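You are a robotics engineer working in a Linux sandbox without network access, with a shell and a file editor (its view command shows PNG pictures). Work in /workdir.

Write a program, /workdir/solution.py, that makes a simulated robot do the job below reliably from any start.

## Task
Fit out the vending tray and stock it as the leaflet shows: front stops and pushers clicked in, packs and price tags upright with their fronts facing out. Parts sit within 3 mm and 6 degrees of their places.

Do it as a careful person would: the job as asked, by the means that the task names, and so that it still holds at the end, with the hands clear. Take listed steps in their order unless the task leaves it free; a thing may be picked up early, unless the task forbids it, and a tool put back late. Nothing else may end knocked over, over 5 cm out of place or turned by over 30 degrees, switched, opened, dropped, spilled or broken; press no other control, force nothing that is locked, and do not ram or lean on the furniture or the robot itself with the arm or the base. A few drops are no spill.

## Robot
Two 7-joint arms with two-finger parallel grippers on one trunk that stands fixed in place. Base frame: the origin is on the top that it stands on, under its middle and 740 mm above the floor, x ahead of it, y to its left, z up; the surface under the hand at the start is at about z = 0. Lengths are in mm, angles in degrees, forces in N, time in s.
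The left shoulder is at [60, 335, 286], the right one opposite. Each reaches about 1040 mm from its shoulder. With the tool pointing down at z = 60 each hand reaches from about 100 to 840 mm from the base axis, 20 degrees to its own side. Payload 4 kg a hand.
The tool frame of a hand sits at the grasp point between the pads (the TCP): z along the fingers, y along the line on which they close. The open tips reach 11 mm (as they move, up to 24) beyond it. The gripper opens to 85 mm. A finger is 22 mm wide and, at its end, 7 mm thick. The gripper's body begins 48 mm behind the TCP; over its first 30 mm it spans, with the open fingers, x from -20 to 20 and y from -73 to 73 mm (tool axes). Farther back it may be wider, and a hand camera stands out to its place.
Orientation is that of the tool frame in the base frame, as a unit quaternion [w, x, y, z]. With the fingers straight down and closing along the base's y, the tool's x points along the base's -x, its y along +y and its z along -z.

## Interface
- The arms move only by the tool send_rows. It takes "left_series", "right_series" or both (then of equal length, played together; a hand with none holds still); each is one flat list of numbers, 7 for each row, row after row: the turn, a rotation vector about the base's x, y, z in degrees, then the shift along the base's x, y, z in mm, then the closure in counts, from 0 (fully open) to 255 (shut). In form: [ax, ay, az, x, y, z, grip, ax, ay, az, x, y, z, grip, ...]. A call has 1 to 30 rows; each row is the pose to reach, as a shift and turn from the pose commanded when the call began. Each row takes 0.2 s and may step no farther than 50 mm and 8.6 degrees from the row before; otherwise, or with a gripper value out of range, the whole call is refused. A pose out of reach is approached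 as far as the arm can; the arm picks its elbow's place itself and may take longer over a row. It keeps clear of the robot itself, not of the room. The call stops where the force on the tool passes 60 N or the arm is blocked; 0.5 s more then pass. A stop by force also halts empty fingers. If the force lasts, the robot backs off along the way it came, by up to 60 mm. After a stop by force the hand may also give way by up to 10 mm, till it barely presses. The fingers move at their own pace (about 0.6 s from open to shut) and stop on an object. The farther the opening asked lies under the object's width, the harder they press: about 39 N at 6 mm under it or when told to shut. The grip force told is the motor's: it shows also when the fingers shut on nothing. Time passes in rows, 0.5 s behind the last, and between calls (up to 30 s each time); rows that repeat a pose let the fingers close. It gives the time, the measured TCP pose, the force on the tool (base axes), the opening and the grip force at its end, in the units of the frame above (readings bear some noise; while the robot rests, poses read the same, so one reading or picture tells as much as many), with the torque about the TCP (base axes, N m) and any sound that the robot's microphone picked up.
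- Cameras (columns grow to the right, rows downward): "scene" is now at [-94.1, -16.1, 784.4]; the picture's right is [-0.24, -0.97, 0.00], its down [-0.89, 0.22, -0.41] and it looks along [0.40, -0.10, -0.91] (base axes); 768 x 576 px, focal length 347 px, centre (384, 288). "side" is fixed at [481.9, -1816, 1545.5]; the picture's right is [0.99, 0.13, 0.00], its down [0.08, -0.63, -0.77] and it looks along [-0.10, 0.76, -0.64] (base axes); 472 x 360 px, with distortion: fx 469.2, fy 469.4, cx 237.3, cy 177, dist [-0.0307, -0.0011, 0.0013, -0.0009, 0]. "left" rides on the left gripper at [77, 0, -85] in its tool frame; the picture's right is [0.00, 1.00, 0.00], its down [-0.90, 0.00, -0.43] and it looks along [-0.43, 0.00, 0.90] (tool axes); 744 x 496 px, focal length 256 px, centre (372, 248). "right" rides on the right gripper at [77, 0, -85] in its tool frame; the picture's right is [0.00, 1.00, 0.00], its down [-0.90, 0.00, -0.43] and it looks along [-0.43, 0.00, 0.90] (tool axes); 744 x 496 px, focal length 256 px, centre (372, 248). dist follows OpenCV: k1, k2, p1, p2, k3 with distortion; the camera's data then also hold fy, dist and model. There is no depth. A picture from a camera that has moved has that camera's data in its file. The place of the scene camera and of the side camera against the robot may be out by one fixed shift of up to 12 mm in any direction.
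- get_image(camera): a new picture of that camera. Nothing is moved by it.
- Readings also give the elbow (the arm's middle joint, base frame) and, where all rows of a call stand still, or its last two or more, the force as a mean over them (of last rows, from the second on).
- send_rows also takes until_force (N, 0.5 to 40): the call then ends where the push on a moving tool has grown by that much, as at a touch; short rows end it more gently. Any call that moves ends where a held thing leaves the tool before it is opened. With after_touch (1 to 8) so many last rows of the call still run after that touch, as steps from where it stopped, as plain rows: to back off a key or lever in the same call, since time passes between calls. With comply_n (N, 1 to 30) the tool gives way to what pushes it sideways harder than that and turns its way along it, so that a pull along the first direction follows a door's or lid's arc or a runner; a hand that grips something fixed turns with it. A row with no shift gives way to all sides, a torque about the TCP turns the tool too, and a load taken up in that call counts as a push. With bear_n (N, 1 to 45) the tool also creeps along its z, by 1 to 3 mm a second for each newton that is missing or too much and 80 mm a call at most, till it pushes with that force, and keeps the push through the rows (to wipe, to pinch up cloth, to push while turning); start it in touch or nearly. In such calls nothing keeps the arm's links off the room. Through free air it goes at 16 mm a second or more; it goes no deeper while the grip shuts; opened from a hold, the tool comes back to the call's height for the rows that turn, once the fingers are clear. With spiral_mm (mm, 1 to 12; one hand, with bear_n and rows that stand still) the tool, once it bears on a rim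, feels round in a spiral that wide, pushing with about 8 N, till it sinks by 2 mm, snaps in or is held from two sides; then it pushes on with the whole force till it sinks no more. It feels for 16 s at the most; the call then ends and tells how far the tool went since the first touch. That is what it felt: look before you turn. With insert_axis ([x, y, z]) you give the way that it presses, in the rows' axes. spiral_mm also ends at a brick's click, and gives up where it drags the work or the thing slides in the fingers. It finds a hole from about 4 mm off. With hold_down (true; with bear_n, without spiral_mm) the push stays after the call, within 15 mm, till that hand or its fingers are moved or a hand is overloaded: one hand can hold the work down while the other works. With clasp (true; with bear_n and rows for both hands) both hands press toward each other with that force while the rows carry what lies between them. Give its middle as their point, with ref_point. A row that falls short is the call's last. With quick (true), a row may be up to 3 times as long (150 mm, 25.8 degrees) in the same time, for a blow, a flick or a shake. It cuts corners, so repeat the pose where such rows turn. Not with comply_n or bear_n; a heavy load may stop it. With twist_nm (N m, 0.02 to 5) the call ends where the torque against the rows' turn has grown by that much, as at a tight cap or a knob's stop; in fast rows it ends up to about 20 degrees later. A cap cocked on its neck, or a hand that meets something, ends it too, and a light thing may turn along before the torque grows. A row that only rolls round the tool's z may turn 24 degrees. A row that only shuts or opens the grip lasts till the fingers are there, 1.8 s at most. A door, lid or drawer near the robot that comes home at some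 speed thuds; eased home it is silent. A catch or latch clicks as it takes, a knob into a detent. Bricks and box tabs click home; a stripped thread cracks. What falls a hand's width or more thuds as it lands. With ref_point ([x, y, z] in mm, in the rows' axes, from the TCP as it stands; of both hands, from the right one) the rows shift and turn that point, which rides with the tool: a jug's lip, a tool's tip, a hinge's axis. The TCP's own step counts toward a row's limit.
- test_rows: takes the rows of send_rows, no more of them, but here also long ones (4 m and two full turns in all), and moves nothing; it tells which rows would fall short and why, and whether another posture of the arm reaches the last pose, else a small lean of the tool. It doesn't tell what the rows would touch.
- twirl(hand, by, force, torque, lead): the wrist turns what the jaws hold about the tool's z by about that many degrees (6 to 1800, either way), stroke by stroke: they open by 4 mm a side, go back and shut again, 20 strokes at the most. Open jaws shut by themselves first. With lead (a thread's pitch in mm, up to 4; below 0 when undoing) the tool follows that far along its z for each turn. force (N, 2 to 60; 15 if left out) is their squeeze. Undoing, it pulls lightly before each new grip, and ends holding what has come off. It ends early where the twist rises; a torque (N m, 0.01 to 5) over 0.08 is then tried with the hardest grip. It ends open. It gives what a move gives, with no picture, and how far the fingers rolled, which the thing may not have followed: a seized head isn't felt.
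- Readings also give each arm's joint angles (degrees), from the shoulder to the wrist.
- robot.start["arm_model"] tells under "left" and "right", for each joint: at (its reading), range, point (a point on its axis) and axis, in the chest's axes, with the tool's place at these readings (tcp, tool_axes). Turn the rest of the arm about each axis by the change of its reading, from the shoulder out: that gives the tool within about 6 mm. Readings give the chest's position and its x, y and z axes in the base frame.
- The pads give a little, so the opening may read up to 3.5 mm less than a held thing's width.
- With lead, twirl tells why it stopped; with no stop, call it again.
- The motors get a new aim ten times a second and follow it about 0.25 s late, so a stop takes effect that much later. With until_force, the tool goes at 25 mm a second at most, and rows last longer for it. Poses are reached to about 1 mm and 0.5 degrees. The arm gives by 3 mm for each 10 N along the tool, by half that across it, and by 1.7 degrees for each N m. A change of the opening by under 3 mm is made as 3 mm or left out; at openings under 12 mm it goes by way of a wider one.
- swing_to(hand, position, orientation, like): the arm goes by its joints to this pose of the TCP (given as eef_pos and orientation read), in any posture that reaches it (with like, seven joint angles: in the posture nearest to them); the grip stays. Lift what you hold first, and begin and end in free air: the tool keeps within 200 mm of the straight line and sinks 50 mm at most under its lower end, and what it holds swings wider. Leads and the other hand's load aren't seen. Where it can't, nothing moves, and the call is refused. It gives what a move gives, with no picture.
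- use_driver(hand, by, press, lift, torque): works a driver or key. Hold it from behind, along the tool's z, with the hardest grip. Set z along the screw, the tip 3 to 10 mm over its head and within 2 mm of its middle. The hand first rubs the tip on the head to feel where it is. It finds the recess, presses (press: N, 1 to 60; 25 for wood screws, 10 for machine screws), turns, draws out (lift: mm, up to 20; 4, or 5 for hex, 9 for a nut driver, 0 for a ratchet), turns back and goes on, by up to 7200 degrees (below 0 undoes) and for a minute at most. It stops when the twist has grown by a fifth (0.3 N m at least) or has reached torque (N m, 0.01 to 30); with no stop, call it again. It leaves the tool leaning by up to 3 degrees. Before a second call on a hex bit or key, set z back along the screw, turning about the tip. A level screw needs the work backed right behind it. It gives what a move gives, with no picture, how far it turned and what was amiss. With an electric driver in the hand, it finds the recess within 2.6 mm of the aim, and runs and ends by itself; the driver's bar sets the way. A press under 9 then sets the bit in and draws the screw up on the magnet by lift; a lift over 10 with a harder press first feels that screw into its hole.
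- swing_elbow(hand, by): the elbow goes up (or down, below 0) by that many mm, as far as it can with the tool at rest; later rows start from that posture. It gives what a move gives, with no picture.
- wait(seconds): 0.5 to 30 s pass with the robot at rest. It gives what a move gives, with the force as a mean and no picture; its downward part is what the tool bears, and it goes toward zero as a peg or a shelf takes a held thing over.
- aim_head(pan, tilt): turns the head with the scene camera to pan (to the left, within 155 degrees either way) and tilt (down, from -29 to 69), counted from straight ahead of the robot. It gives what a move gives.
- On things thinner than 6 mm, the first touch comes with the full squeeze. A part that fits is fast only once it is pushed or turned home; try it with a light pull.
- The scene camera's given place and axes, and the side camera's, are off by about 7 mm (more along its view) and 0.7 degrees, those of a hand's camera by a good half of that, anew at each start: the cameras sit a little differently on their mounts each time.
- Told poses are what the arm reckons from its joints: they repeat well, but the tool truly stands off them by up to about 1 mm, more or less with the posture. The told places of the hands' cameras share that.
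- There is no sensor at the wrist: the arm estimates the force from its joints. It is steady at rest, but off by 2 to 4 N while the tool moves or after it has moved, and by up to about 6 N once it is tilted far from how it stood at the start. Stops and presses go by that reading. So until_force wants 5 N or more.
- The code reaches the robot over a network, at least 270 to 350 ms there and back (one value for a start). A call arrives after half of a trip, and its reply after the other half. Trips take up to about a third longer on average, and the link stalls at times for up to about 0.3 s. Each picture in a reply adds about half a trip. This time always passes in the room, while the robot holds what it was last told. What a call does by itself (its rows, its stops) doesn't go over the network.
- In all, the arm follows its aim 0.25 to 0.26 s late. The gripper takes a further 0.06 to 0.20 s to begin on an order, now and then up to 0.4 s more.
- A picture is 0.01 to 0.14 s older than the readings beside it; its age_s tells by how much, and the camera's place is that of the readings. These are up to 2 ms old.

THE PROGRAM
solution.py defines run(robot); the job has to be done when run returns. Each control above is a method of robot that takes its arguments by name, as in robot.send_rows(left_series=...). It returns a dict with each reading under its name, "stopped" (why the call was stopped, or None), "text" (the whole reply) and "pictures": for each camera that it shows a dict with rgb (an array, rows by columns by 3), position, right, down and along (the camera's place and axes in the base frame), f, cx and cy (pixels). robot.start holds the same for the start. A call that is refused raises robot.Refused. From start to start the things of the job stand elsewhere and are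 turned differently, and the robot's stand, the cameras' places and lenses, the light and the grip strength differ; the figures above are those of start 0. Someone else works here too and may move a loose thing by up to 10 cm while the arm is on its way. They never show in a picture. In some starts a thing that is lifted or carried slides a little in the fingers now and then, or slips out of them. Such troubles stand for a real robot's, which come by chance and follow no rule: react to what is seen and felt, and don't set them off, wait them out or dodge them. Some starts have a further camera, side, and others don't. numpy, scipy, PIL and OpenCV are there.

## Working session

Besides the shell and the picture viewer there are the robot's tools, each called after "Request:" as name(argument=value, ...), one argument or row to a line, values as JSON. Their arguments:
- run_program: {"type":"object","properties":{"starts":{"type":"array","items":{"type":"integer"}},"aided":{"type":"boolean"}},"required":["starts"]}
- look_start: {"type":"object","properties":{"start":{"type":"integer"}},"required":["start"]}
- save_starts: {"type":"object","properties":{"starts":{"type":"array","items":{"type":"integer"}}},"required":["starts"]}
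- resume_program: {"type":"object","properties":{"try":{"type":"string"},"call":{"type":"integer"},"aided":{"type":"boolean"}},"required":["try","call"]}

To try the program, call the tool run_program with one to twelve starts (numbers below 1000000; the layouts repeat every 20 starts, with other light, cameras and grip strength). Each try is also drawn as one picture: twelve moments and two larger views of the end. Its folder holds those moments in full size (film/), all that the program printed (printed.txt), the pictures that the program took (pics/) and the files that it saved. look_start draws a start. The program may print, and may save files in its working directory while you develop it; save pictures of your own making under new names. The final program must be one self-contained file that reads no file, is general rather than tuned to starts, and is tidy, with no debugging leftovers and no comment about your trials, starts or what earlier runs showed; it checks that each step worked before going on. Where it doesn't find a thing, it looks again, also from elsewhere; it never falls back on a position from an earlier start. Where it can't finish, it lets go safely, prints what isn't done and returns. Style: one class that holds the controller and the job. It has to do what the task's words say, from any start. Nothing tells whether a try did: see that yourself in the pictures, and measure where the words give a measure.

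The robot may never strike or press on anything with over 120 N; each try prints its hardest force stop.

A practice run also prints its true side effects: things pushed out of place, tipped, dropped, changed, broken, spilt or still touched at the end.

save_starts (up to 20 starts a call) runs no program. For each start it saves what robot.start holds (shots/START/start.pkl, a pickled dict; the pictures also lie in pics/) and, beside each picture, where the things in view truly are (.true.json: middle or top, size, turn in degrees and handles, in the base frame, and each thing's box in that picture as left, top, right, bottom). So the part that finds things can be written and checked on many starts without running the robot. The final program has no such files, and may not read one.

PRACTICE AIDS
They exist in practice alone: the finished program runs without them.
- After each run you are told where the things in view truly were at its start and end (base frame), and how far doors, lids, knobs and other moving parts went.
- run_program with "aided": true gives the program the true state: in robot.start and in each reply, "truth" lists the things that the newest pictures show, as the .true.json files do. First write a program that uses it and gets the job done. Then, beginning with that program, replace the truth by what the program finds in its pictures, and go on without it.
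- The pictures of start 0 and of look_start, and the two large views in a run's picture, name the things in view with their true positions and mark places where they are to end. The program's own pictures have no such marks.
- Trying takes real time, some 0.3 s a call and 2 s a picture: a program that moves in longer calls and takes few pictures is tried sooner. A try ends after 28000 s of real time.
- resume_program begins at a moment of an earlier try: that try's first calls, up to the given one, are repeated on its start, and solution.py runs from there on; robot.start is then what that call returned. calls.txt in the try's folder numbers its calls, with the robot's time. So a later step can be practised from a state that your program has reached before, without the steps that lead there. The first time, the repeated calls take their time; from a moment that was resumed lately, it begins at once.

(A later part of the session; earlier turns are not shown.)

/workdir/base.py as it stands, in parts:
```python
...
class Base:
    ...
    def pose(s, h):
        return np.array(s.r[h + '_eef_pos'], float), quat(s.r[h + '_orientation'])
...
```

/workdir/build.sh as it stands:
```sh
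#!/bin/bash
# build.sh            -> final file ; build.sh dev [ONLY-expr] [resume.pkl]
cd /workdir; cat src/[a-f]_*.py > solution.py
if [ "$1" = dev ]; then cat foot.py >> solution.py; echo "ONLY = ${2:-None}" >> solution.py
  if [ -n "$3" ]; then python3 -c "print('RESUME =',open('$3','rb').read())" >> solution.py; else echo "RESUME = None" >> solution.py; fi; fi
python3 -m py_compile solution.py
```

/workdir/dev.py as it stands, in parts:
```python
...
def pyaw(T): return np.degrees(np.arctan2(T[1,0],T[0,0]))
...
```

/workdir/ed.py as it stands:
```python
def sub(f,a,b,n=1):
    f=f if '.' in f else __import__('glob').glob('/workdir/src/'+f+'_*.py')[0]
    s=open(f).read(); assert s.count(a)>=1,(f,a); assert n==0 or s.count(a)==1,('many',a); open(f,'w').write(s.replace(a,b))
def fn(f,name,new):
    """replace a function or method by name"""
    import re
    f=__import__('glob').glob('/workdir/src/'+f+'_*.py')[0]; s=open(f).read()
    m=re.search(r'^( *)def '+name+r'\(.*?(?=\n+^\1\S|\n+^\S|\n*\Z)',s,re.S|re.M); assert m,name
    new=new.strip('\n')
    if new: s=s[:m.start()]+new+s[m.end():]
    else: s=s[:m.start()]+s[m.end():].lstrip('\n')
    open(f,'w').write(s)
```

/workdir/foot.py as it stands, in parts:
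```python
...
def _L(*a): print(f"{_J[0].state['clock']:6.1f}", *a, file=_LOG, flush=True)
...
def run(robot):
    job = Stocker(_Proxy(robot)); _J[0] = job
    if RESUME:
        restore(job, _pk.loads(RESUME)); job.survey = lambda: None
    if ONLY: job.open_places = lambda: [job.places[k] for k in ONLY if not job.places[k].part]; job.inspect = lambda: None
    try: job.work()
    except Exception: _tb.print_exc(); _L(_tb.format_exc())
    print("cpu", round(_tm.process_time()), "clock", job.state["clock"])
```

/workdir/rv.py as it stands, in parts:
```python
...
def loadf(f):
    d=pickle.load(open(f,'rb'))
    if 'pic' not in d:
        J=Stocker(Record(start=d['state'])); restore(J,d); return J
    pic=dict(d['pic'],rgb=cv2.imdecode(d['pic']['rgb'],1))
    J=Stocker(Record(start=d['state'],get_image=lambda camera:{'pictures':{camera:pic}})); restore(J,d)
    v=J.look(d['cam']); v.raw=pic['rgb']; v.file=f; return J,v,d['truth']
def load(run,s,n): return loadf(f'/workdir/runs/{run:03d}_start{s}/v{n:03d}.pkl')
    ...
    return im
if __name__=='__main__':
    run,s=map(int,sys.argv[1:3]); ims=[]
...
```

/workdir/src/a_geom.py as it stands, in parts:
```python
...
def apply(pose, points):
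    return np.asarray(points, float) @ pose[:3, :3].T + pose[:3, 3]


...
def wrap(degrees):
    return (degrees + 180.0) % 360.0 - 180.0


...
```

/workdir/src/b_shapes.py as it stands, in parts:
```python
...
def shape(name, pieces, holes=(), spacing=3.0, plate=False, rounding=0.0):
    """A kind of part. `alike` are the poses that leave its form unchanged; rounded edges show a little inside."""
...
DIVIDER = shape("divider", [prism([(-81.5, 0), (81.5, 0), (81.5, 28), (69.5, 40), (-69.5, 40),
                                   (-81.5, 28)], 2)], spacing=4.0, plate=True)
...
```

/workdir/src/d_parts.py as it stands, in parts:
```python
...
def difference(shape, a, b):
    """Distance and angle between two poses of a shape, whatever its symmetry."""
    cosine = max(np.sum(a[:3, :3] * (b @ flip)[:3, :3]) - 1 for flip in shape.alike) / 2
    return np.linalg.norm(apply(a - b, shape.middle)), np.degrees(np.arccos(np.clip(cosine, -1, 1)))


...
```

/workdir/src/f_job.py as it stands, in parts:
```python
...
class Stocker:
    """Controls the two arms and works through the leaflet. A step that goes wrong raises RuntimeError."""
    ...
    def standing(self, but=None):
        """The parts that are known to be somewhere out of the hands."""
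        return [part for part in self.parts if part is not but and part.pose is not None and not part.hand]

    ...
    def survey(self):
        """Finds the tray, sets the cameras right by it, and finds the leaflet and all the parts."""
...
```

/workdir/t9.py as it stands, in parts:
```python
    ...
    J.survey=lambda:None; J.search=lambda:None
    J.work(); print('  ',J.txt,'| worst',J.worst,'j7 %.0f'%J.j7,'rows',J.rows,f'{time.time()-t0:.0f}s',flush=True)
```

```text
truly, at the start (base frame, mm): lane divider middle [401.0, 402.0, 2.0], turned 87.0 degrees; lane divider middle [398.0, 327.0, 24.0], turned -90.0 degrees; lane divider middle [398.0, 293.0, 24.0], turned -90.0 degrees; lane divider middle [398.0, 259.0, 24.0], turned -90.0 degrees; price tag middle [463.0, -25.0, 20.0], turned -90.0 degrees; small battery pack middle [202.0, -166.0, 37.0], turned -120.0 degrees; small battery pack middle [286.0, -185.0, 37.0], turned -90.0 degrees; price tag middle [463.0, 125.0, 20.0], turned -90.0 degrees; wall charger pack middle [424.0, -213.0, 53.0], turned -84.0 degrees; price tag middle [463.0, 50.0, 20.0], turned -90.0 degrees; data cable pack middle [335.0, -162.0, 37.0], turned -88.0 degrees; data cable pack middle [342.0, -257.0, 37.0], turned -106.0 degrees; front stop middle [208.0, 252.0, 15.0], turned -80.0 degrees; lane pusher middle [367.0, 462.0, 25.0], turned -87.0 degrees; front stop middle [154.0, 297.0, 15.0], turned -112.0 degrees; lane pusher middle [435.0, 445.0, 25.0], turned -86.0 degrees
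truly, at the end (base frame, mm): lane divider middle [401.0, 402.0, 2.0], turned 87.0 degrees; lane divider middle [398.0, 327.0, 24.0], turned -90.0 degrees; lane divider middle [398.0, 293.0, 24.0], turned -90.0 degrees; lane divider middle [398.0, 259.0, 24.0], turned -90.0 degrees; price tag middle [463.0, -25.0, 20.0], turned -90.0 degrees; small battery pack middle [202.0, -166.0, 37.0], turned -120.0 degrees; small battery pack middle [286.0, -185.0, 37.0], turned -90.0 degrees; price tag middle [463.0, 125.0, 20.0], turned -90.0 degrees; wall charger pack middle [424.0, -213.0, 53.0], turned -84.0 degrees; price tag middle [463.0, 50.0, 20.0], turned -90.0 degrees; data cable pack middle [335.0, -162.0, 37.0], turned -88.0 degrees; data cable pack middle [342.0, -257.0, 37.0], turned -106.0 degrees; front stop middle [208.0, 252.0, 15.0], turned -80.0 degrees; lane pusher middle [367.0, 462.0, 25.0], turned -87.0 degrees; front stop middle [154.0, 297.0, 15.0], turned -112.0 degrees; lane pusher middle [435.0, 445.0, 25.0], turned -86.0 degrees
Traceback (most recent call last):
  File "solution.py", line 1969, in run
    try: job.work()
         ~~~~~~~~^^
  File "solution.py", line 1884, in work
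    if self.attempt("Survey", self.survey, 3) and self.stock():
       ~~~~~~~~~~~~^^^^^^^^^^^^^^^^^^^^^^^^^^
  File "solution.py", line 1835, in attempt
    step()
    ~~~~^^
  File "solution.py", line 1910, in g
    try: r = f(self, *a, **k)
             ~^^^^^^^^^^^^^^^
  File "solution.py", line 1413, in survey
    self.account(over_tray + beside)
    ~~~~~~~~~~~~^^^^^^^^^^^^^^^^^^^^
  File "solution.py", line 1434, in account
    self.seek(views, part, [self.bench @ slot for slot in HOLDER_SLOTS] if part.shape is TAG else [])
    ~~~~~~~~~^^^^^^^^^^^^^^^^^^^^^^^^^^^^^^^^^^^^^^^^^^^^^^^^^^^^^^^^^^^^^^^^^^^^^^^^^^^^^^^^^^^^^^^^
  File "solution.py", line 1426, in seek
    found = sought(views, part, self.standing(part), self.fixtures(), hints)
  File "solution.py", line 940, in sought
    found = judge(views, part, poses, others, boxes)
  File "solution.py", line 842, in judge
    starts = [best.pose] + [first.pose] * (first.merit > 0.3 and difference(part.shape, first.pose, best.pose)[1] > 15)
                           ~~~~~~~~~~~~~^~~~~~~~~~~~~~~~~~~~~~~~~~~~~~~~~~~~~~~~~~~~~~~~~~~~~~~~~~~~~~~~~~~~~~~~~~~~~~~
TypeError: can't multiply sequence by non-int of type 'numpy.bool'
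cpu 8 clock 86.6

start 30: the program ran to its end; ended at 89 s after 33 calls; force stops 0; side effects: none; picture: runs/012_start30/film.png
truly, at the start (base frame, mm): lane divider middle [348.0, 261.0, 24.0], turned -90.0 degrees; lane divider middle [348.0, 227.0, 24.0], turned -90.0 degrees; lane divider middle [348.0, 193.0, 24.0], turned -90.0 degrees; lane divider middle [348.0, 159.0, 24.0], turned -90.0 degrees; price tag middle [413.0, -125.0, 20.0], turned -90.0 degrees; small battery pack middle [108.0, -128.0, 37.0], turned -66.0 degrees; small battery pack middle [173.0, -340.0, 37.0], turned -77.0 degrees; price tag middle [413.0, 25.0, 20.0], turned -90.0 degrees; wall charger pack middle [403.0, -391.0, 53.0], turned -102.0 degrees; price tag middle [413.0, -50.0, 20.0], turned -90.0 degrees; data cable pack middle [276.0, -254.0, 37.0], turned -91.0 degrees; data cable pack middle [386.0, -309.0, 37.0], turned -68.0 degrees; front stop middle [251.0, 121.0, 4.0], turned -39.0 degrees; lane pusher middle [429.0, 345.0, 25.0], turned -79.0 degrees; front stop middle [178.0, 277.0, 15.0], turned -60.0 degrees; lane pusher middle [498.0, 270.0, 25.0], turned -96.0 degrees
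truly, at the end (base frame, mm): lane divider middle [348.0, 261.0, 24.0], turned -90.0 degrees; lane divider middle [348.0, 227.0, 24.0], turned -90.0 degrees; lane divider middle [348.0, 193.0, 24.0], turned -90.0 degrees; lane divider middle [348.0, 159.0, 24.0], turned -90.0 degrees; price tag middle [413.0, -125.0, 20.0], turned -90.0 degrees; small battery pack middle [108.0, -128.0, 37.0], turned -66.0 degrees; small battery pack middle [173.0, -340.0, 37.0], turned -77.0 degrees; price tag middle [413.0, 25.0, 20.0], turned -90.0 degrees; wall charger pack middle [403.0, -391.0, 53.0], turned -102.0 degrees; price tag middle [413.0, -50.0, 20.0], turned -90.0 degrees; data cable pack middle [276.0, -254.0, 37.0], turned -91.0 degrees; data cable pack middle [386.0, -309.0, 37.0], turned -68.0 degrees; front stop middle [251.0, 121.0, 4.0], turned -39.0 degrees; front stop middle [178.0, 277.0, 15.0], turned -60.0 degrees; lane pusher middle [498.0, 270.0, 25.0], turned -96.0 degrees; front stop middle [307.0, 329.0, 15.0], turned -105.0 degrees
Traceback (most recent call last):
  File "solution.py", line 1969, in run
    try: job.work()
         ~~~~~~~~^^
  File "solution.py", line 1884, in work
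    if self.attempt("Survey", self.survey, 3) and self.stock():
       ~~~~~~~~~~~~^^^^^^^^^^^^^^^^^^^^^^^^^^
  File "solution.py", line 1835, in attempt
    step()
    ~~~~^^
  File "solution.py", line 1910, in g
    try: r = f(self, *a, **k)
             ~^^^^^^^^^^^^^^^
  File "solution.py", line 1413, in survey
    self.account(over_tray + beside)
    ~~~~~~~~~~~~^^^^^^^^^^^^^^^^^^^^
  File "solution.py", line 1434, in account
    self.seek(views, part, [self.bench @ slot for slot in HOLDER_SLOTS] if part.shape is TAG else [])
    ~~~~~~~~~^^^^^^^^^^^^^^^^^^^^^^^^^^^^^^^^^^^^^^^^^^^^^^^^^^^^^^^^^^^^^^^^^^^^^^^^^^^^^^^^^^^^^^^^
  File "solution.py", line 1426, in seek
    found = sought(views, part, self.standing(part), self.fixtures(), hints)
  File "solution.py", line 940, in sought
    found = judge(views, part, poses, others, boxes)
  File "solution.py", line 842, in judge
    starts = [best.pose] + [first.pose] * (first.merit > 0.3 and difference(part.shape, first.pose, best.pose)[1] > 15)
                           ~~~~~~~~~~~~~^~~~~~~~~~~~~~~~~~~~~~~~~~~~~~~~~~~~~~~~~~~~~~~~~~~~~~~~~~~~~~~~~~~~~~~~~~~~~~~
TypeError: can't multiply sequence by non-int of type 'numpy.bool'
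cpu 8 clock 88.7

start 33: the program ran to its end; ended at 85 s after 33 calls; force stops 0; side effects: none; picture: runs/012_start33/film.png
truly, at the start (base frame, mm): lane divider middle [405.0, 285.0, 20.0], turned -87.0 degrees; lane divider middle [412.0, 261.0, 24.0], turned -90.0 degrees; lane divider middle [398.0, 193.0, 24.0], turned -90.0 degrees; lane divider middle [403.0, 130.0, 20.0], turned -91.0 degrees; price tag middle [463.0, -125.0, 20.0], turned -90.0 degrees; small battery pack middle [215.0, -260.0, 37.0], turned -110.0 degrees; small battery pack middle [248.0, -370.0, 37.0], turned -101.0 degrees; price tag middle [463.0, 25.0, 20.0], turned -90.0 degrees; wall charger pack middle [437.0, -358.0, 53.0], turned -106.0 degrees; price tag middle [463.0, -50.0, 20.0], turned -90.0 degrees; data cable pack middle [438.0, -260.0, 37.0], turned -88.0 degrees; data cable pack middle [312.0, -279.0, 37.0], turned -1.0 degrees; front stop middle [186.0, 102.0, 15.0], turned -93.0 degrees; lane pusher middle [336.0, 337.0, 25.0], turned -86.0 degrees; front stop middle [271.0, 218.0, 15.0], turned -79.0 degrees; lane pusher middle [385.0, 374.0, 25.0], turned -72.0 degrees
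truly, at the end (base frame, mm): lane divider middle [405.0, 285.0, 20.0], turned -87.0 degrees; lane divider middle [412.0, 261.0, 24.0], turned -90.0 degrees; lane divider middle [398.0, 193.0, 24.0], turned -90.0 degrees; lane divider middle [403.0, 130.0, 20.0], turned -91.0 degrees; price tag middle [463.0, -125.0, 20.0], turned -90.0 degrees; small battery pack middle [215.0, -260.0, 37.0], turned -110.0 degrees; small battery pack middle [248.0, -370.0, 37.0], turned -101.0 degrees; price tag middle [463.0, 25.0, 20.0], turned -90.0 degrees; wall charger pack middle [437.0, -358.0, 53.0], turned -106.0 degrees; price tag middle [463.0, -50.0, 20.0], turned -90.0 degrees; data cable pack middle [438.0, -260.0, 37.0], turned -88.0 degrees; data cable pack middle [312.0, -279.0, 37.0], turned -1.0 degrees; front stop middle [186.0, 102.0, 15.0], turned -93.0 degrees; lane pusher middle [336.0, 337.0, 25.0], turned -86.0 degrees; front stop middle [271.0, 218.0, 15.0], turned -79.0 degrees; lane pusher middle [385.0, 374.0, 25.0], turned -72.0 degrees
Traceback (most recent call last):
  File "solution.py", line 1969, in run
    try: job.work()
         ~~~~~~~~^^
  File "solution.py", line 1884, in work
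    if self.attempt("Survey", self.survey, 3) and self.stock():
       ~~~~~~~~~~~~^^^^^^^^^^^^^^^^^^^^^^^^^^
  File "solution.py", line 1835, in attempt
    step()
    ~~~~^^
  File "solution.py", line 1910, in g
    try: r = f(self, *a, **k)
             ~^^^^^^^^^^^^^^^
  File "solution.py", line 1413, in survey
    self.account(over_tray + beside)
    ~~~~~~~~~~~~^^^^^^^^^^^^^^^^^^^^
  File "solution.py", line 1434, in account
    self.seek(views, part, [self.bench @ slot for slot in HOLDER_SLOTS] if part.shape is TAG else [])
    ~~~~~~~~~^^^^^^^^^^^^^^^^^^^^^^^^^^^^^^^^^^^^^^^^^^^^^^^^^^^^^^^^^^^^^^^^^^^^^^^^^^^^^^^^^^^^^^^^
  File "solution.py", line 1426, in seek
    found = sought(views, part, self.standing(part), self.fixtures(), hints)
  File "solution.py", line 940, in sought
    found = judge(views, part, poses, others, boxes)
  File "solution.py", line 842, in judge
    starts = [best.pose] + [first.pose] * (first.merit > 0.3 and difference(part.shape, first.pose, best.pose)[1] > 15)
                           ~~~~~~~~~~~~~^~~~~~~~~~~~~~~~~~~~~~~~~~~~~~~~~~~~~~~~~~~~~~~~~~~~~~~~~~~~~~~~~~~~~~~~~~~~~~~
TypeError: can't multiply sequence by non-int of type 'numpy.bool'
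cpu 7 clock 84.4

start 34: the program ran to its end; ended at 95 s after 34 calls; force stops 0; side effects: none; picture: runs/012_start34/film.png
truly, at the start (base frame, mm): lane divider middle [298.0, 261.0, 24.0], turned -90.0 degrees; lane divider middle [298.0, 227.0, 24.0], turned -90.0 degrees; lane divider middle [298.0, 193.0, 24.0], turned -90.0 degrees; lane divider middle [275.0, 121.0, 20.0], turned -99.0 degrees; price tag middle [363.0, -125.0, 20.0], turned -90.0 degrees; small battery pack middle [63.0, -194.0, 37.0], turned -112.0 degrees; small battery pack middle [178.0, -306.0, 37.0], turned -73.0 degrees; price tag middle [363.0, 25.0, 20.0], turned -90.0 degrees; wall charger pack middle [397.0, -452.0, 53.0], turned -30.0 degrees; price tag middle [363.0, -50.0, 20.0], turned -90.0 degrees; data cable pack middle [260.0, -273.0, 37.0], turned -171.0 degrees; data cable pack middle [280.0, -394.0, 37.0], turned -72.0 degrees; front stop middle [147.0, 157.0, 3.0], turned -155.0 degrees; lane pusher middle [282.0, 361.0, 25.0], turned -86.0 degrees; front stop middle [40.0, 136.0, 15.0], turned -109.0 degrees; lane pusher middle [409.0, 334.0, 25.0], turned -75.0 degrees
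truly, at the end (base frame, mm): lane divider middle [298.0, 261.0, 24.0], turned -90.0 degrees; lane divider middle [298.0, 227.0, 24.0], turned -90.0 degrees; lane divider middle [298.0, 193.0, 24.0], turned -90.0 degrees; lane divider middle [275.0, 121.0, 20.0], turned -99.0 degrees; price tag middle [363.0, -125.0, 20.0], turned -90.0 degrees; small battery pack middle [63.0, -194.0, 37.0], turned -112.0 degrees; small battery pack middle [178.0, -306.0, 37.0], turned -73.0 degrees; wall charger pack middle [397.0, -452.0, 53.0], turned -30.0 degrees; price tag middle [363.0, -50.0, 20.0], turned -90.0 degrees; data cable pack middle [260.0, -273.0, 37.0], turned -171.0 degrees; data cable pack middle [280.0, -394.0, 37.0], turned -72.0 degrees; front stop middle [147.0, 157.0, 3.0], turned -155.0 degrees; front stop middle [40.0, 136.0, 15.0], turned -109.0 degrees; front stop middle [70.0, 229.0, 3.0], turned 71.0 degrees; lane pusher middle [169.0, -420.0, 25.0], turned -55.0 degrees; vending lane deck middle [220.0, -50.0, 15.0], turned -90.0 degrees
Traceback (most recent call last):
  File "solution.py", line 1969, in run
    try: job.work()
         ~~~~~~~~^^
  File "solution.py", line 1884, in work
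    if self.attempt("Survey", self.survey, 3) and self.stock():
       ~~~~~~~~~~~~^^^^^^^^^^^^^^^^^^^^^^^^^^
  File "solution.py", line 1835, in attempt
    step()
    ~~~~^^
  File "solution.py", line 1910, in g
    try: r = f(self, *a, **k)
             ~^^^^^^^^^^^^^^^
  File "solution.py", line 1413, in survey
    self.account(over_tray + beside)
    ~~~~~~~~~~~~^^^^^^^^^^^^^^^^^^^^
  File "solution.py", line 1434, in account
    self.seek(views, part, [self.bench @ slot for slot in HOLDER_SLOTS] if part.shape is TAG else [])
    ~~~~~~~~~^^^^^^^^^^^^^^^^^^^^^^^^^^^^^^^^^^^^^^^^^^^^^^^^^^^^^^^^^^^^^^^^^^^^^^^^^^^^^^^^^^^^^^^^
  File "solution.py", line 1426, in seek
    found = sought(views, part, self.standing(part), self.fixtures(), hints)
  File "solution.py", line 940, in sought
    found = judge(views, part, poses, others, boxes)
  File "solution.py", line 842, in judge
    starts = [best.pose] + [first.pose] * (first.merit > 0.3 and difference(part.shape, first.pose, best.pose)[1] > 15)
                           ~~~~~~~~~~~~~^~~~~~~~~~~~~~~~~~~~~~~~~~~~~~~~~~~~~~~~~~~~~~~~~~~~~~~~~~~~~~~~~~~~~~~~~~~~~~~
TypeError: can't multiply sequence by non-int of type 'numpy.bool'
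cpu 7 clock 94.7

start 37: the program ran to its end; ended at 79 s after 32 calls; force stops 0; side effects: none; picture: runs/012_start37/film.png
truly, at the start (base frame, mm): lane divider middle [349.0, 333.0, 20.0], turned -90.0 degrees; lane divider middle [348.0, 277.0, 24.0], turned -90.0 degrees; lane divider middle [348.0, 243.0, 24.0], turned -90.0 degrees; lane divider middle [359.0, 168.0, 5.0], turned -90.0 degrees; price tag middle [413.0, -75.0, 20.0], turned -90.0 degrees; small battery pack middle [145.0, -199.0, 37.0], turned -85.0 degrees; small battery pack middle [142.0, -266.0, 37.0], turned -150.0 degrees; price tag middle [413.0, 75.0, 20.0], turned -90.0 degrees; wall charger pack middle [459.0, -379.0, 53.0], turned 31.0 degrees; price tag middle [413.0, 0.0, 20.0], turned -90.0 degrees; data cable pack middle [234.0, -212.0, 37.0], turned -74.0 degrees; data cable pack middle [306.0, -214.0, 37.0], turned -82.0 degrees; front stop middle [114.0, 84.0, 3.0], turned -81.0 degrees; lane pusher middle [325.0, 415.0, 25.0], turned -84.0 degrees; front stop middle [167.0, 211.0, 15.0], turned -87.0 degrees; lane pusher middle [461.0, 296.0, 25.0], turned -98.0 degrees
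truly, at the end (base frame, mm): lane divider middle [349.0, 333.0, 20.0], turned -90.0 degrees; lane divider middle [348.0, 277.0, 24.0], turned -90.0 degrees; lane divider middle [348.0, 243.0, 24.0], turned -90.0 degrees; lane divider middle [359.0, 168.0, 5.0], turned -90.0 degrees; price tag middle [413.0, -75.0, 20.0], turned -90.0 degrees; small battery pack middle [145.0, -199.0, 37.0], turned -85.0 degrees; small battery pack middle [142.0, -266.0, 37.0], turned -150.0 degrees; price tag middle [413.0, 75.0, 20.0], turned -90.0 degrees; wall charger pack middle [459.0, -379.0, 53.0], turned 31.0 degrees; price tag middle [413.0, 0.0, 20.0], turned -90.0 degrees; data cable pack middle [234.0, -212.0, 37.0], turned -74.0 degrees; data cable pack middle [306.0, -214.0, 37.0], turned -82.0 degrees; front stop middle [114.0, 84.0, 3.0], turned -81.0 degrees; lane pusher middle [325.0, 415.0, 25.0], turned -84.0 degrees; front stop middle [167.0, 211.0, 15.0], turned -87.0 degrees; front stop middle [158.0, 329.0, 15.0], turned -80.0 degrees
Traceback (most recent call last):
  File "solution.py", line 1969, in run
    try: job.work()
         ~~~~~~~~^^
  File "solution.py", line 1884, in work
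    if self.attempt("Survey", self.survey, 3) and self.stock():
       ~~~~~~~~~~~~^^^^^^^^^^^^^^^^^^^^^^^^^^
  File "solution.py", line 1835, in attempt
    step()
    ~~~~^^
  File "solution.py", line 1910, in g
    try: r = f(self, *a, **k)
             ~^^^^^^^^^^^^^^^
  File "solution.py", line 1413, in survey
    self.account(over_tray + beside)
    ~~~~~~~~~~~~^^^^^^^^^^^^^^^^^^^^
  File "solution.py", line 1434, in account
    self.seek(views, part, [self.bench @ slot for slot in HOLDER_SLOTS] if part.shape is TAG else [])
    ~~~~~~~~~^^^^^^^^^^^^^^^^^^^^^^^^^^^^^^^^^^^^^^^^^^^^^^^^^^^^^^^^^^^^^^^^^^^^^^^^^^^^^^^^^^^^^^^^
  File "solution.py", line 1426, in seek
    found = sought(views, part, self.standing(part), self.fixtures(), hints)
  File "solution.py", line 940, in sought
    found = judge(views, part, poses, others, boxes)
  File "solution.py", line 842, in judge
    starts = [best.pose] + [first.pose] * (first.merit > 0.3 and difference(part.shape, first.pose, best.pose)[1] > 15)
                           ~~~~~~~~~~~~~^~~~~~~~~~~~~~~~~~~~~~~~~~~~~~~~~~~~~~~~~~~~~~~~~~~~~~~~~~~~~~~~~~~~~~~~~~~~~~~
TypeError: can't multiply sequence by non-int of type 'numpy.bool'
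cpu 8 clock 78.4

start 32: the program ran to its end; ended at 100 s after 34 calls; force stops 0; side effects: none; picture: runs/012_start32/film.png
truly, at the start (base frame, mm): lane divider middle [297.0, 287.0, 20.0], turned -94.0 degrees; lane divider middle [298.0, 227.0, 24.0], turned -90.0 degrees; lane divider middle [298.0, 193.0, 24.0], turned -90.0 degrees; lane divider middle [338.0, 122.0, 20.0], turned -91.0 degrees; price tag middle [363.0, -125.0, 20.0], turned -90.0 degrees; small battery pack middle [115.0, -251.0, 37.0], turned -112.0 degrees; small battery pack middle [303.0, -301.0, 37.0], turned -98.0 degrees; price tag middle [363.0, 25.0, 20.0], turned -90.0 degrees; wall charger pack middle [354.0, -427.0, 53.0], turned -102.0 degrees; price tag middle [363.0, -50.0, 20.0], turned -90.0 degrees; data cable pack middle [339.0, -227.0, 37.0], turned -149.0 degrees; data cable pack middle [161.0, -324.0, 37.0], turned -58.0 degrees; front stop middle [161.0, 164.0, 15.0], turned -104.0 degrees; lane pusher middle [135.0, 239.0, 25.0], turned -74.0 degrees; front stop middle [183.0, 296.0, 15.0], turned -103.0 degrees; lane pusher middle [447.0, 251.0, 25.0], turned -102.0 degrees
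truly, at the end (base frame, mm): lane divider middle [297.0, 287.0, 20.0], turned -94.0 degrees; lane divider middle [298.0, 227.0, 24.0], turned -90.0 degrees; lane divider middle [298.0, 193.0, 24.0], turned -90.0 degrees; lane divider middle [338.0, 122.0, 20.0], turned -91.0 degrees; price tag middle [363.0, -125.0, 20.0], turned -90.0 degrees; small battery pack middle [115.0, -251.0, 37.0], turned -112.0 degrees; small battery pack middle [303.0, -301.0, 37.0], turned -98.0 degrees; price tag middle [363.0, 25.0, 20.0], turned -90.0 degrees; wall charger pack middle [354.0, -427.0, 53.0], turned -102.0 degrees; price tag middle [363.0, -50.0, 20.0], turned -90.0 degrees; data cable pack middle [339.0, -227.0, 37.0], turned -149.0 degrees; data cable pack middle [161.0, -324.0, 37.0], turned -58.0 degrees; front stop middle [161.0, 164.0, 15.0], turned -104.0 degrees; lane pusher middle [135.0, 239.0, 25.0], turned -74.0 degrees; front stop middle [183.0, 296.0, 15.0], turned -103.0 degrees; lane pusher middle [447.0, 251.0, 25.0], turned -102.0 degrees
Traceback (most recent call last):
  File "solution.py", line 1969, in run
    try: job.work()
         ~~~~~~~~^^
  File "solution.py", line 1884, in work
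    if self.attempt("Survey", self.survey, 3) and self.stock():
       ~~~~~~~~~~~~^^^^^^^^^^^^^^^^^^^^^^^^^^
  File "solution.py", line 1835, in attempt
    step()
    ~~~~^^
  File "solution.py", line 1910, in g
    try: r = f(self, *a, **k)
             ~^^^^^^^^^^^^^^^
  File "solution.py", line 1413, in survey
    self.account(over_tray + beside)
    ~~~~~~~~~~~~^^^^^^^^^^^^^^^^^^^^
  File "solution.py", line 1434, in account
    self.seek(views, part, [self.bench @ slot for slot in HOLDER_SLOTS] if part.shape is TAG else [])
    ~~~~~~~~~^^^^^^^^^^^^^^^^^^^^^^^^^^^^^^^^^^^^^^^^^^^^^^^^^^^^^^^^^^^^^^^^^^^^^^^^^^^^^^^^^^^^^^^^
  File "solution.py", line 1426, in seek
    found = sought(views, part, self.standing(part), self.fixtures(), hints)
  File "solution.py", line 940, in sought
    found = judge(views, part, poses, others, boxes)
  File "solution.py", line 842, in judge
    starts = [best.pose] + [first.pose] * (first.merit > 0.3 and difference(part.shape, first.pose, best.pose)[1] > 15)
                           ~~~~~~~~~~~~~^~~~~~~~~~~~~~~~~~~~~~~~~~~~~~~~~~~~~~~~~~~~~~~~~~~~~~~~~~~~~~~~~~~~~~~~~~~~~~~
TypeError: can't multiply sequence by non-int of type 'numpy.bool'
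cpu 8 clock 99.0
```

```bash
cd /workdir; export OMP_NUM_THREADS=1; python3 - <<'E'
from ed import *
sub('d','''    starts = [best.pose] + [first.pose] * (first.merit > 0.3 and difference(part.shape, first.pose, best.pose)[1] > 15)
''','''    starts = [best.pose]
    if first.merit > 0.3 and difference(part.shape, first.pose, best.pose)[1] > 15:
        starts.append(first.pose)
''')
E
cat > t10.py <<'E'
# replay of a recorded survey:  t10.py run start...
from rv import *
class Replay(Stocker):
    def next(s):
        d=s.D.pop(0); s.state=d['state']; s.pic=dict(d['pic'],rgb=cv2.imdecode(d['pic']['rgb'],1)); s.T+=d['truth'] or []; return Stocker.look(s,d['cam'])
    def park(s,h): pass
    def look(s,c): return s.next()
    def travel(s,*a): pass
    def note(s,p,f): Stocker.note(s,p,f); p.merit=f.merit
def replay(run,s):
    D=[pickle.load(open(f,'rb')) for f in sorted(glob.glob(f'runs/{run:03d}_start{s}/v*.pkl'))[:16]]
    R=Record(start=D[0]['state'],aim_head=lambda **k:J.state,get_image=lambda camera:{'pictures':{camera:J.pic}})
    J=Replay(R); J.D=D; J.T=[]; J.survey(); return J
if __name__=='__main__':
  for s in map(int,sys.argv[2:]):
    t0=time.time(); J=replay(int(sys.argv[1]),s); txt=''
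    for p in J.parts:
        txt+=f' {p.shape.name[:2]}'
        if p.pose is None: txt+=' NONE'; continue
        c=apply(p.pose,p.shape.middle); m=[t for t in J.T if np.allclose(sorted(t['size']),sorted(p.shape.size),atol=1.1) and np.linalg.norm(c-t['centre'])<16]
        txt+=f'{p.merit:.2f}'[1:]
        if not m: txt+=f'[{c[0]:.0f},{c[1]:.0f}]'; continue
        e=np.linalg.norm(c-m[0]['centre']); tilt=np.degrees(np.arccos(np.clip(p.pose[2,2],-1,1))); a=wrap(m[0]['yaw']+90-pyaw(p.pose))
        if e>3.5: txt+=f'(!{e:.0f})'
        if p.shape is not DIVIDER and (abs(tilt-m[0]['tilt'])>8 or m[0]['tilt']<3 and abs(a)>5): txt+=f'(t{tilt:.0f}/{m[0]["tilt"]} a{a:.0f} L{p.lead:.0f})'
    tg=[t['centre'] for t in J.T if t['name']=='price tag']; 
    print(s,J.tray[:2,3].round(1),'%.2f'%pyaw(J.tray),'left',len(J.D),txt,f'{time.time()-t0:.0f}s',flush=True)
    pickle.dump((J.tray,[(p.shape.name,p.colour,p.pose) for p in J.standing()],J.leaflet),open(f'found/s{s%20}.pkl','wb'))
E
(python3 t10.py 12 20 2 23 4 25 26 > /tmp/a.txt 2>&1 &  python3 t10.py 12 28 30 33 34 37 32 > /tmp/b.txt 2>&1; wait); cat /tmp/a.txt /tmp/b.txt; grep -h "!!\|unwind" runs/012_*/log.txt | cut -c1-100; grep -h " look" runs/012_start{2,23,32}/log.txt | sed 's/  */ /g; s/.*look//; s/call [0-9]*//' | tr '\n' ';'
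```

```text
20 [ 285.2 -100.3] 0.08 left 0  la.75 sm.73 sm.84 sm.71 sm.72 pr.77 pr.77 pr.76 pu.69 pu.79[124,-463] pu.92 di.95 di.77 di.79 di.69(!9) fr.00 fr.92[219,306] fr.90 32s
2 [335.  -99.8] -0.10 left 0  la.85 sm.92 sm.69 sm.77 sm.72(t0/0 a-179 L1) pr.74 pr.80 pr.76 pu.88[151,-510] pu.91 pu.82 di.70 di.81 di.84 di.83 fr.97 fr.97 fr.91[214,277] 33s
23 [ 285.3 -150.6] 0.18 left 0  la.79 sm.74 sm.77 sm.72 sm.71 pr.78 pr.81 pr.78 pu.93 pu.91 pu.76[144,-501] di.85 di.88 di.86 di.75 fr.93 fr.75 fr.98[117,230] 29s
4 [284.4  -0.1] 0.18 left 0  la.82 sm.78 sm.82 sm.66 sm.71 pr.77 pr.72 pr.79 pu.97 pu.91 pu.96[144,-365] di.80 di.86 di.86 di.82 fr.99 fr.03 fr.00[232,419] 32s
25 [336. -50.] 0.00 left 0  la.83 sm.78 sm.59 sm.72 sm.67(t0/0 a-174 L0) pr.70 pr.78 pr.78 pu.85 pu.80[216,-470] pu.84 di.70 di.81 di.77 di.85 fr.00 fr.90 fr.01[266,236] 34s
26 [335.7 -49.9] 0.02 left 0  la.84 sm.69 sm.81 sm.72 sm.65 pr.74 pr.80 pr.78 pu.72[222,-457] pu.93 pu.73 di.82 di.83 di.80 di.65 fr.01[314,373] fr.00 fr.90 35s
28 [335.   49.9] -0.02 left 0  la.76 sm.74(t0/0 a-180 L0) sm.67(t0/0 a5 L1) sm.69 sm.79 pr.78 pr.73 pr.72 pu.93[209,-297] pu.91 pu.91 di.90 di.89 di.80 di.84 fr.98 fr.02[272,344] fr.87 32s
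30 [285.2 -49.7] 0.19 left 0  la.70 sm.73 sm.86 sm.75 sm.70(t0/0 a-180 L2) pr.75 pr.80 pr.78 pu.93[328,-449] pu.91 pu.88 di.76 di.91 di.79 di.82 fr.82 fr.99[308,330] fr.95 36s
33 [335.6 -50.4] -0.24 left 0  la.84 sm.70 sm.63 sm.74(t0/0 a180 L1) sm.86 pr.73 pr.84 pr.73 pu.89[294,-475] pu.88 pu.88 di.90 di.83 di.70 di.67 fr.86 fr.85[160,217] fr.97 35s
34 [234.6 -50.2] -0.23 left 0  la.76 sm.66 sm.78 sm.68 sm.75 pr.77 pr.79 pr.78 pu.92[168,-419] pu.95 pu.67 di.81 di.91 di NONE di NONE fr.96 fr.02 fr.93[70,230] 34s
37 [284.9  -0.4] -0.13 left 0  la.84 sm.74 sm.66 sm.77 sm.77 pr.79 pr.77 pr.78 pu.93[246,-412] pu.88 pu.73 di.88 di.91 di.83 di.89 fr.93 fr.99 fr.81[158,329] 35s
32 [234.9 -50.2] -0.05 left 0  la.67 sm.66 sm.80 sm.75 sm.65 pr.74 pr.78 pr.76 pu.93 pu.94 pu.67[150,-449] di.89 di.91 di.85 di.79 fr.97 fr.98 fr.68[289,387] 38s
  75.7 !! survey can't multiply sequence by non-int of type 'numpy.bool'
  83.6 !! survey can't multiply sequence by non-int of type 'numpy.bool'
  77.4 !! survey can't multiply sequence by non-int of type 'numpy.bool'
  97.1 !! survey can't multiply sequence by non-int of type 'numpy.bool'
  86.6 !! survey can't multiply sequence by non-int of type 'numpy.bool'
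  86.6 !! survey can't multiply sequence by non-int of type 'numpy.bool'
  88.7 !! survey can't multiply sequence by non-int of type 'numpy.bool'
  99.0 !! survey can't multiply sequence by non-int of type 'numpy.bool'
  84.4 !! survey can't multiply sequence by non-int of type 'numpy.bool'
  94.7 !! survey can't multiply sequence by non-int of type 'numpy.bool'
  78.4 !! survey can't multiply sequence by non-int of type 'numpy.bool'
  78.0 !! survey can't multiply sequence by non-int of type 'numpy.bool'
 1 scene  []; 2 left  [ 56 24 -5 78 2 78 -31]; 3 left  [ 71 39 17 82 -12 60 -112]; 4 left  [ 31 56 -48 83 44 61 122]; 5 left  [ 37 39 -30 88 22 59 47]; 6 left  [ -6 19 -34 93 11 71 90]; 7 left  [ 15 7 -25 106 4 68 -11]; 8 right  [ 29 13 -18 95 4 73 -138]; 9 right  [ 17 20 -34 121 16 44 -61]; 10 right  [ 2 37 -46 124 45 38 9]; 11 right  [-10 47 -78 112 51 66 91]; 12 right  [-60 36 -82 95 36 81 93]; 13 right  [-71 2 -61 112 2 67 9]; 1 scene  []; 2 left  [ 65 26 -3 75 2 79 -38]; 3 left  [ 78 41 18 78 -13 62 -118]; 4 left  [ 39 56 -46 81 43 61 117]; 5 left  [ 46 40 -28 86 21 60 41]; 6 left  [ -5 18 -42 96 12 70 110]; 7 left  [ 27 8 -34 106 5 68 -3]; 8 right  [45 14 10 92 -2 74 -4]; 9 right  [ 63 14 19 126 -7 41 -99]; 10 right  [ 14 30 -28 128 29 29 114]; 11 right  [ 5 19 -39 124 18 42 124]; 12 right  [-36 11 -23 101 4 68 162]; 1 scene  []; 2 left  [ 31 22 -54 92 18 76 -87]; 3 left  [ 17 42 -70 111 46 62 -18]; 4 left  [ 19 66 -79 106 69 74 60]; 5 left  [ 53 29 -18 102 11 50 -166]; 6 left  [-27 23 -58 95 21 73 -35]; 7 right  [ 78 35 -10 64 6 81 -27]; 8 right  [ 22 14 -41 97 9 73 145]; 9 right  [ 69 20 7 117 -4 44 -120]; 10 right  [ 51 26 -12 130 11 25 -42]; 11 right  [ 25 20 -37 121 18 43 47]; 12 right  [-3 12 -4 99 1 69 -1]; 13 left  [ 63 44 -34 54 23 88 -150];
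```

```bash
cd /workdir; python3 - <<'E'
from ed import *
sub('foot.py','except Exception: _tb.print_exc(); _L(_tb.format_exc())','except Exception: print(_tb.format_exc()[-300:]); _L(_tb.format_exc())')
E
./build.sh dev; python3 -m pyflakes solution.py 2>&1 | head
```

```text
python3.13: No module named pyflakes
```

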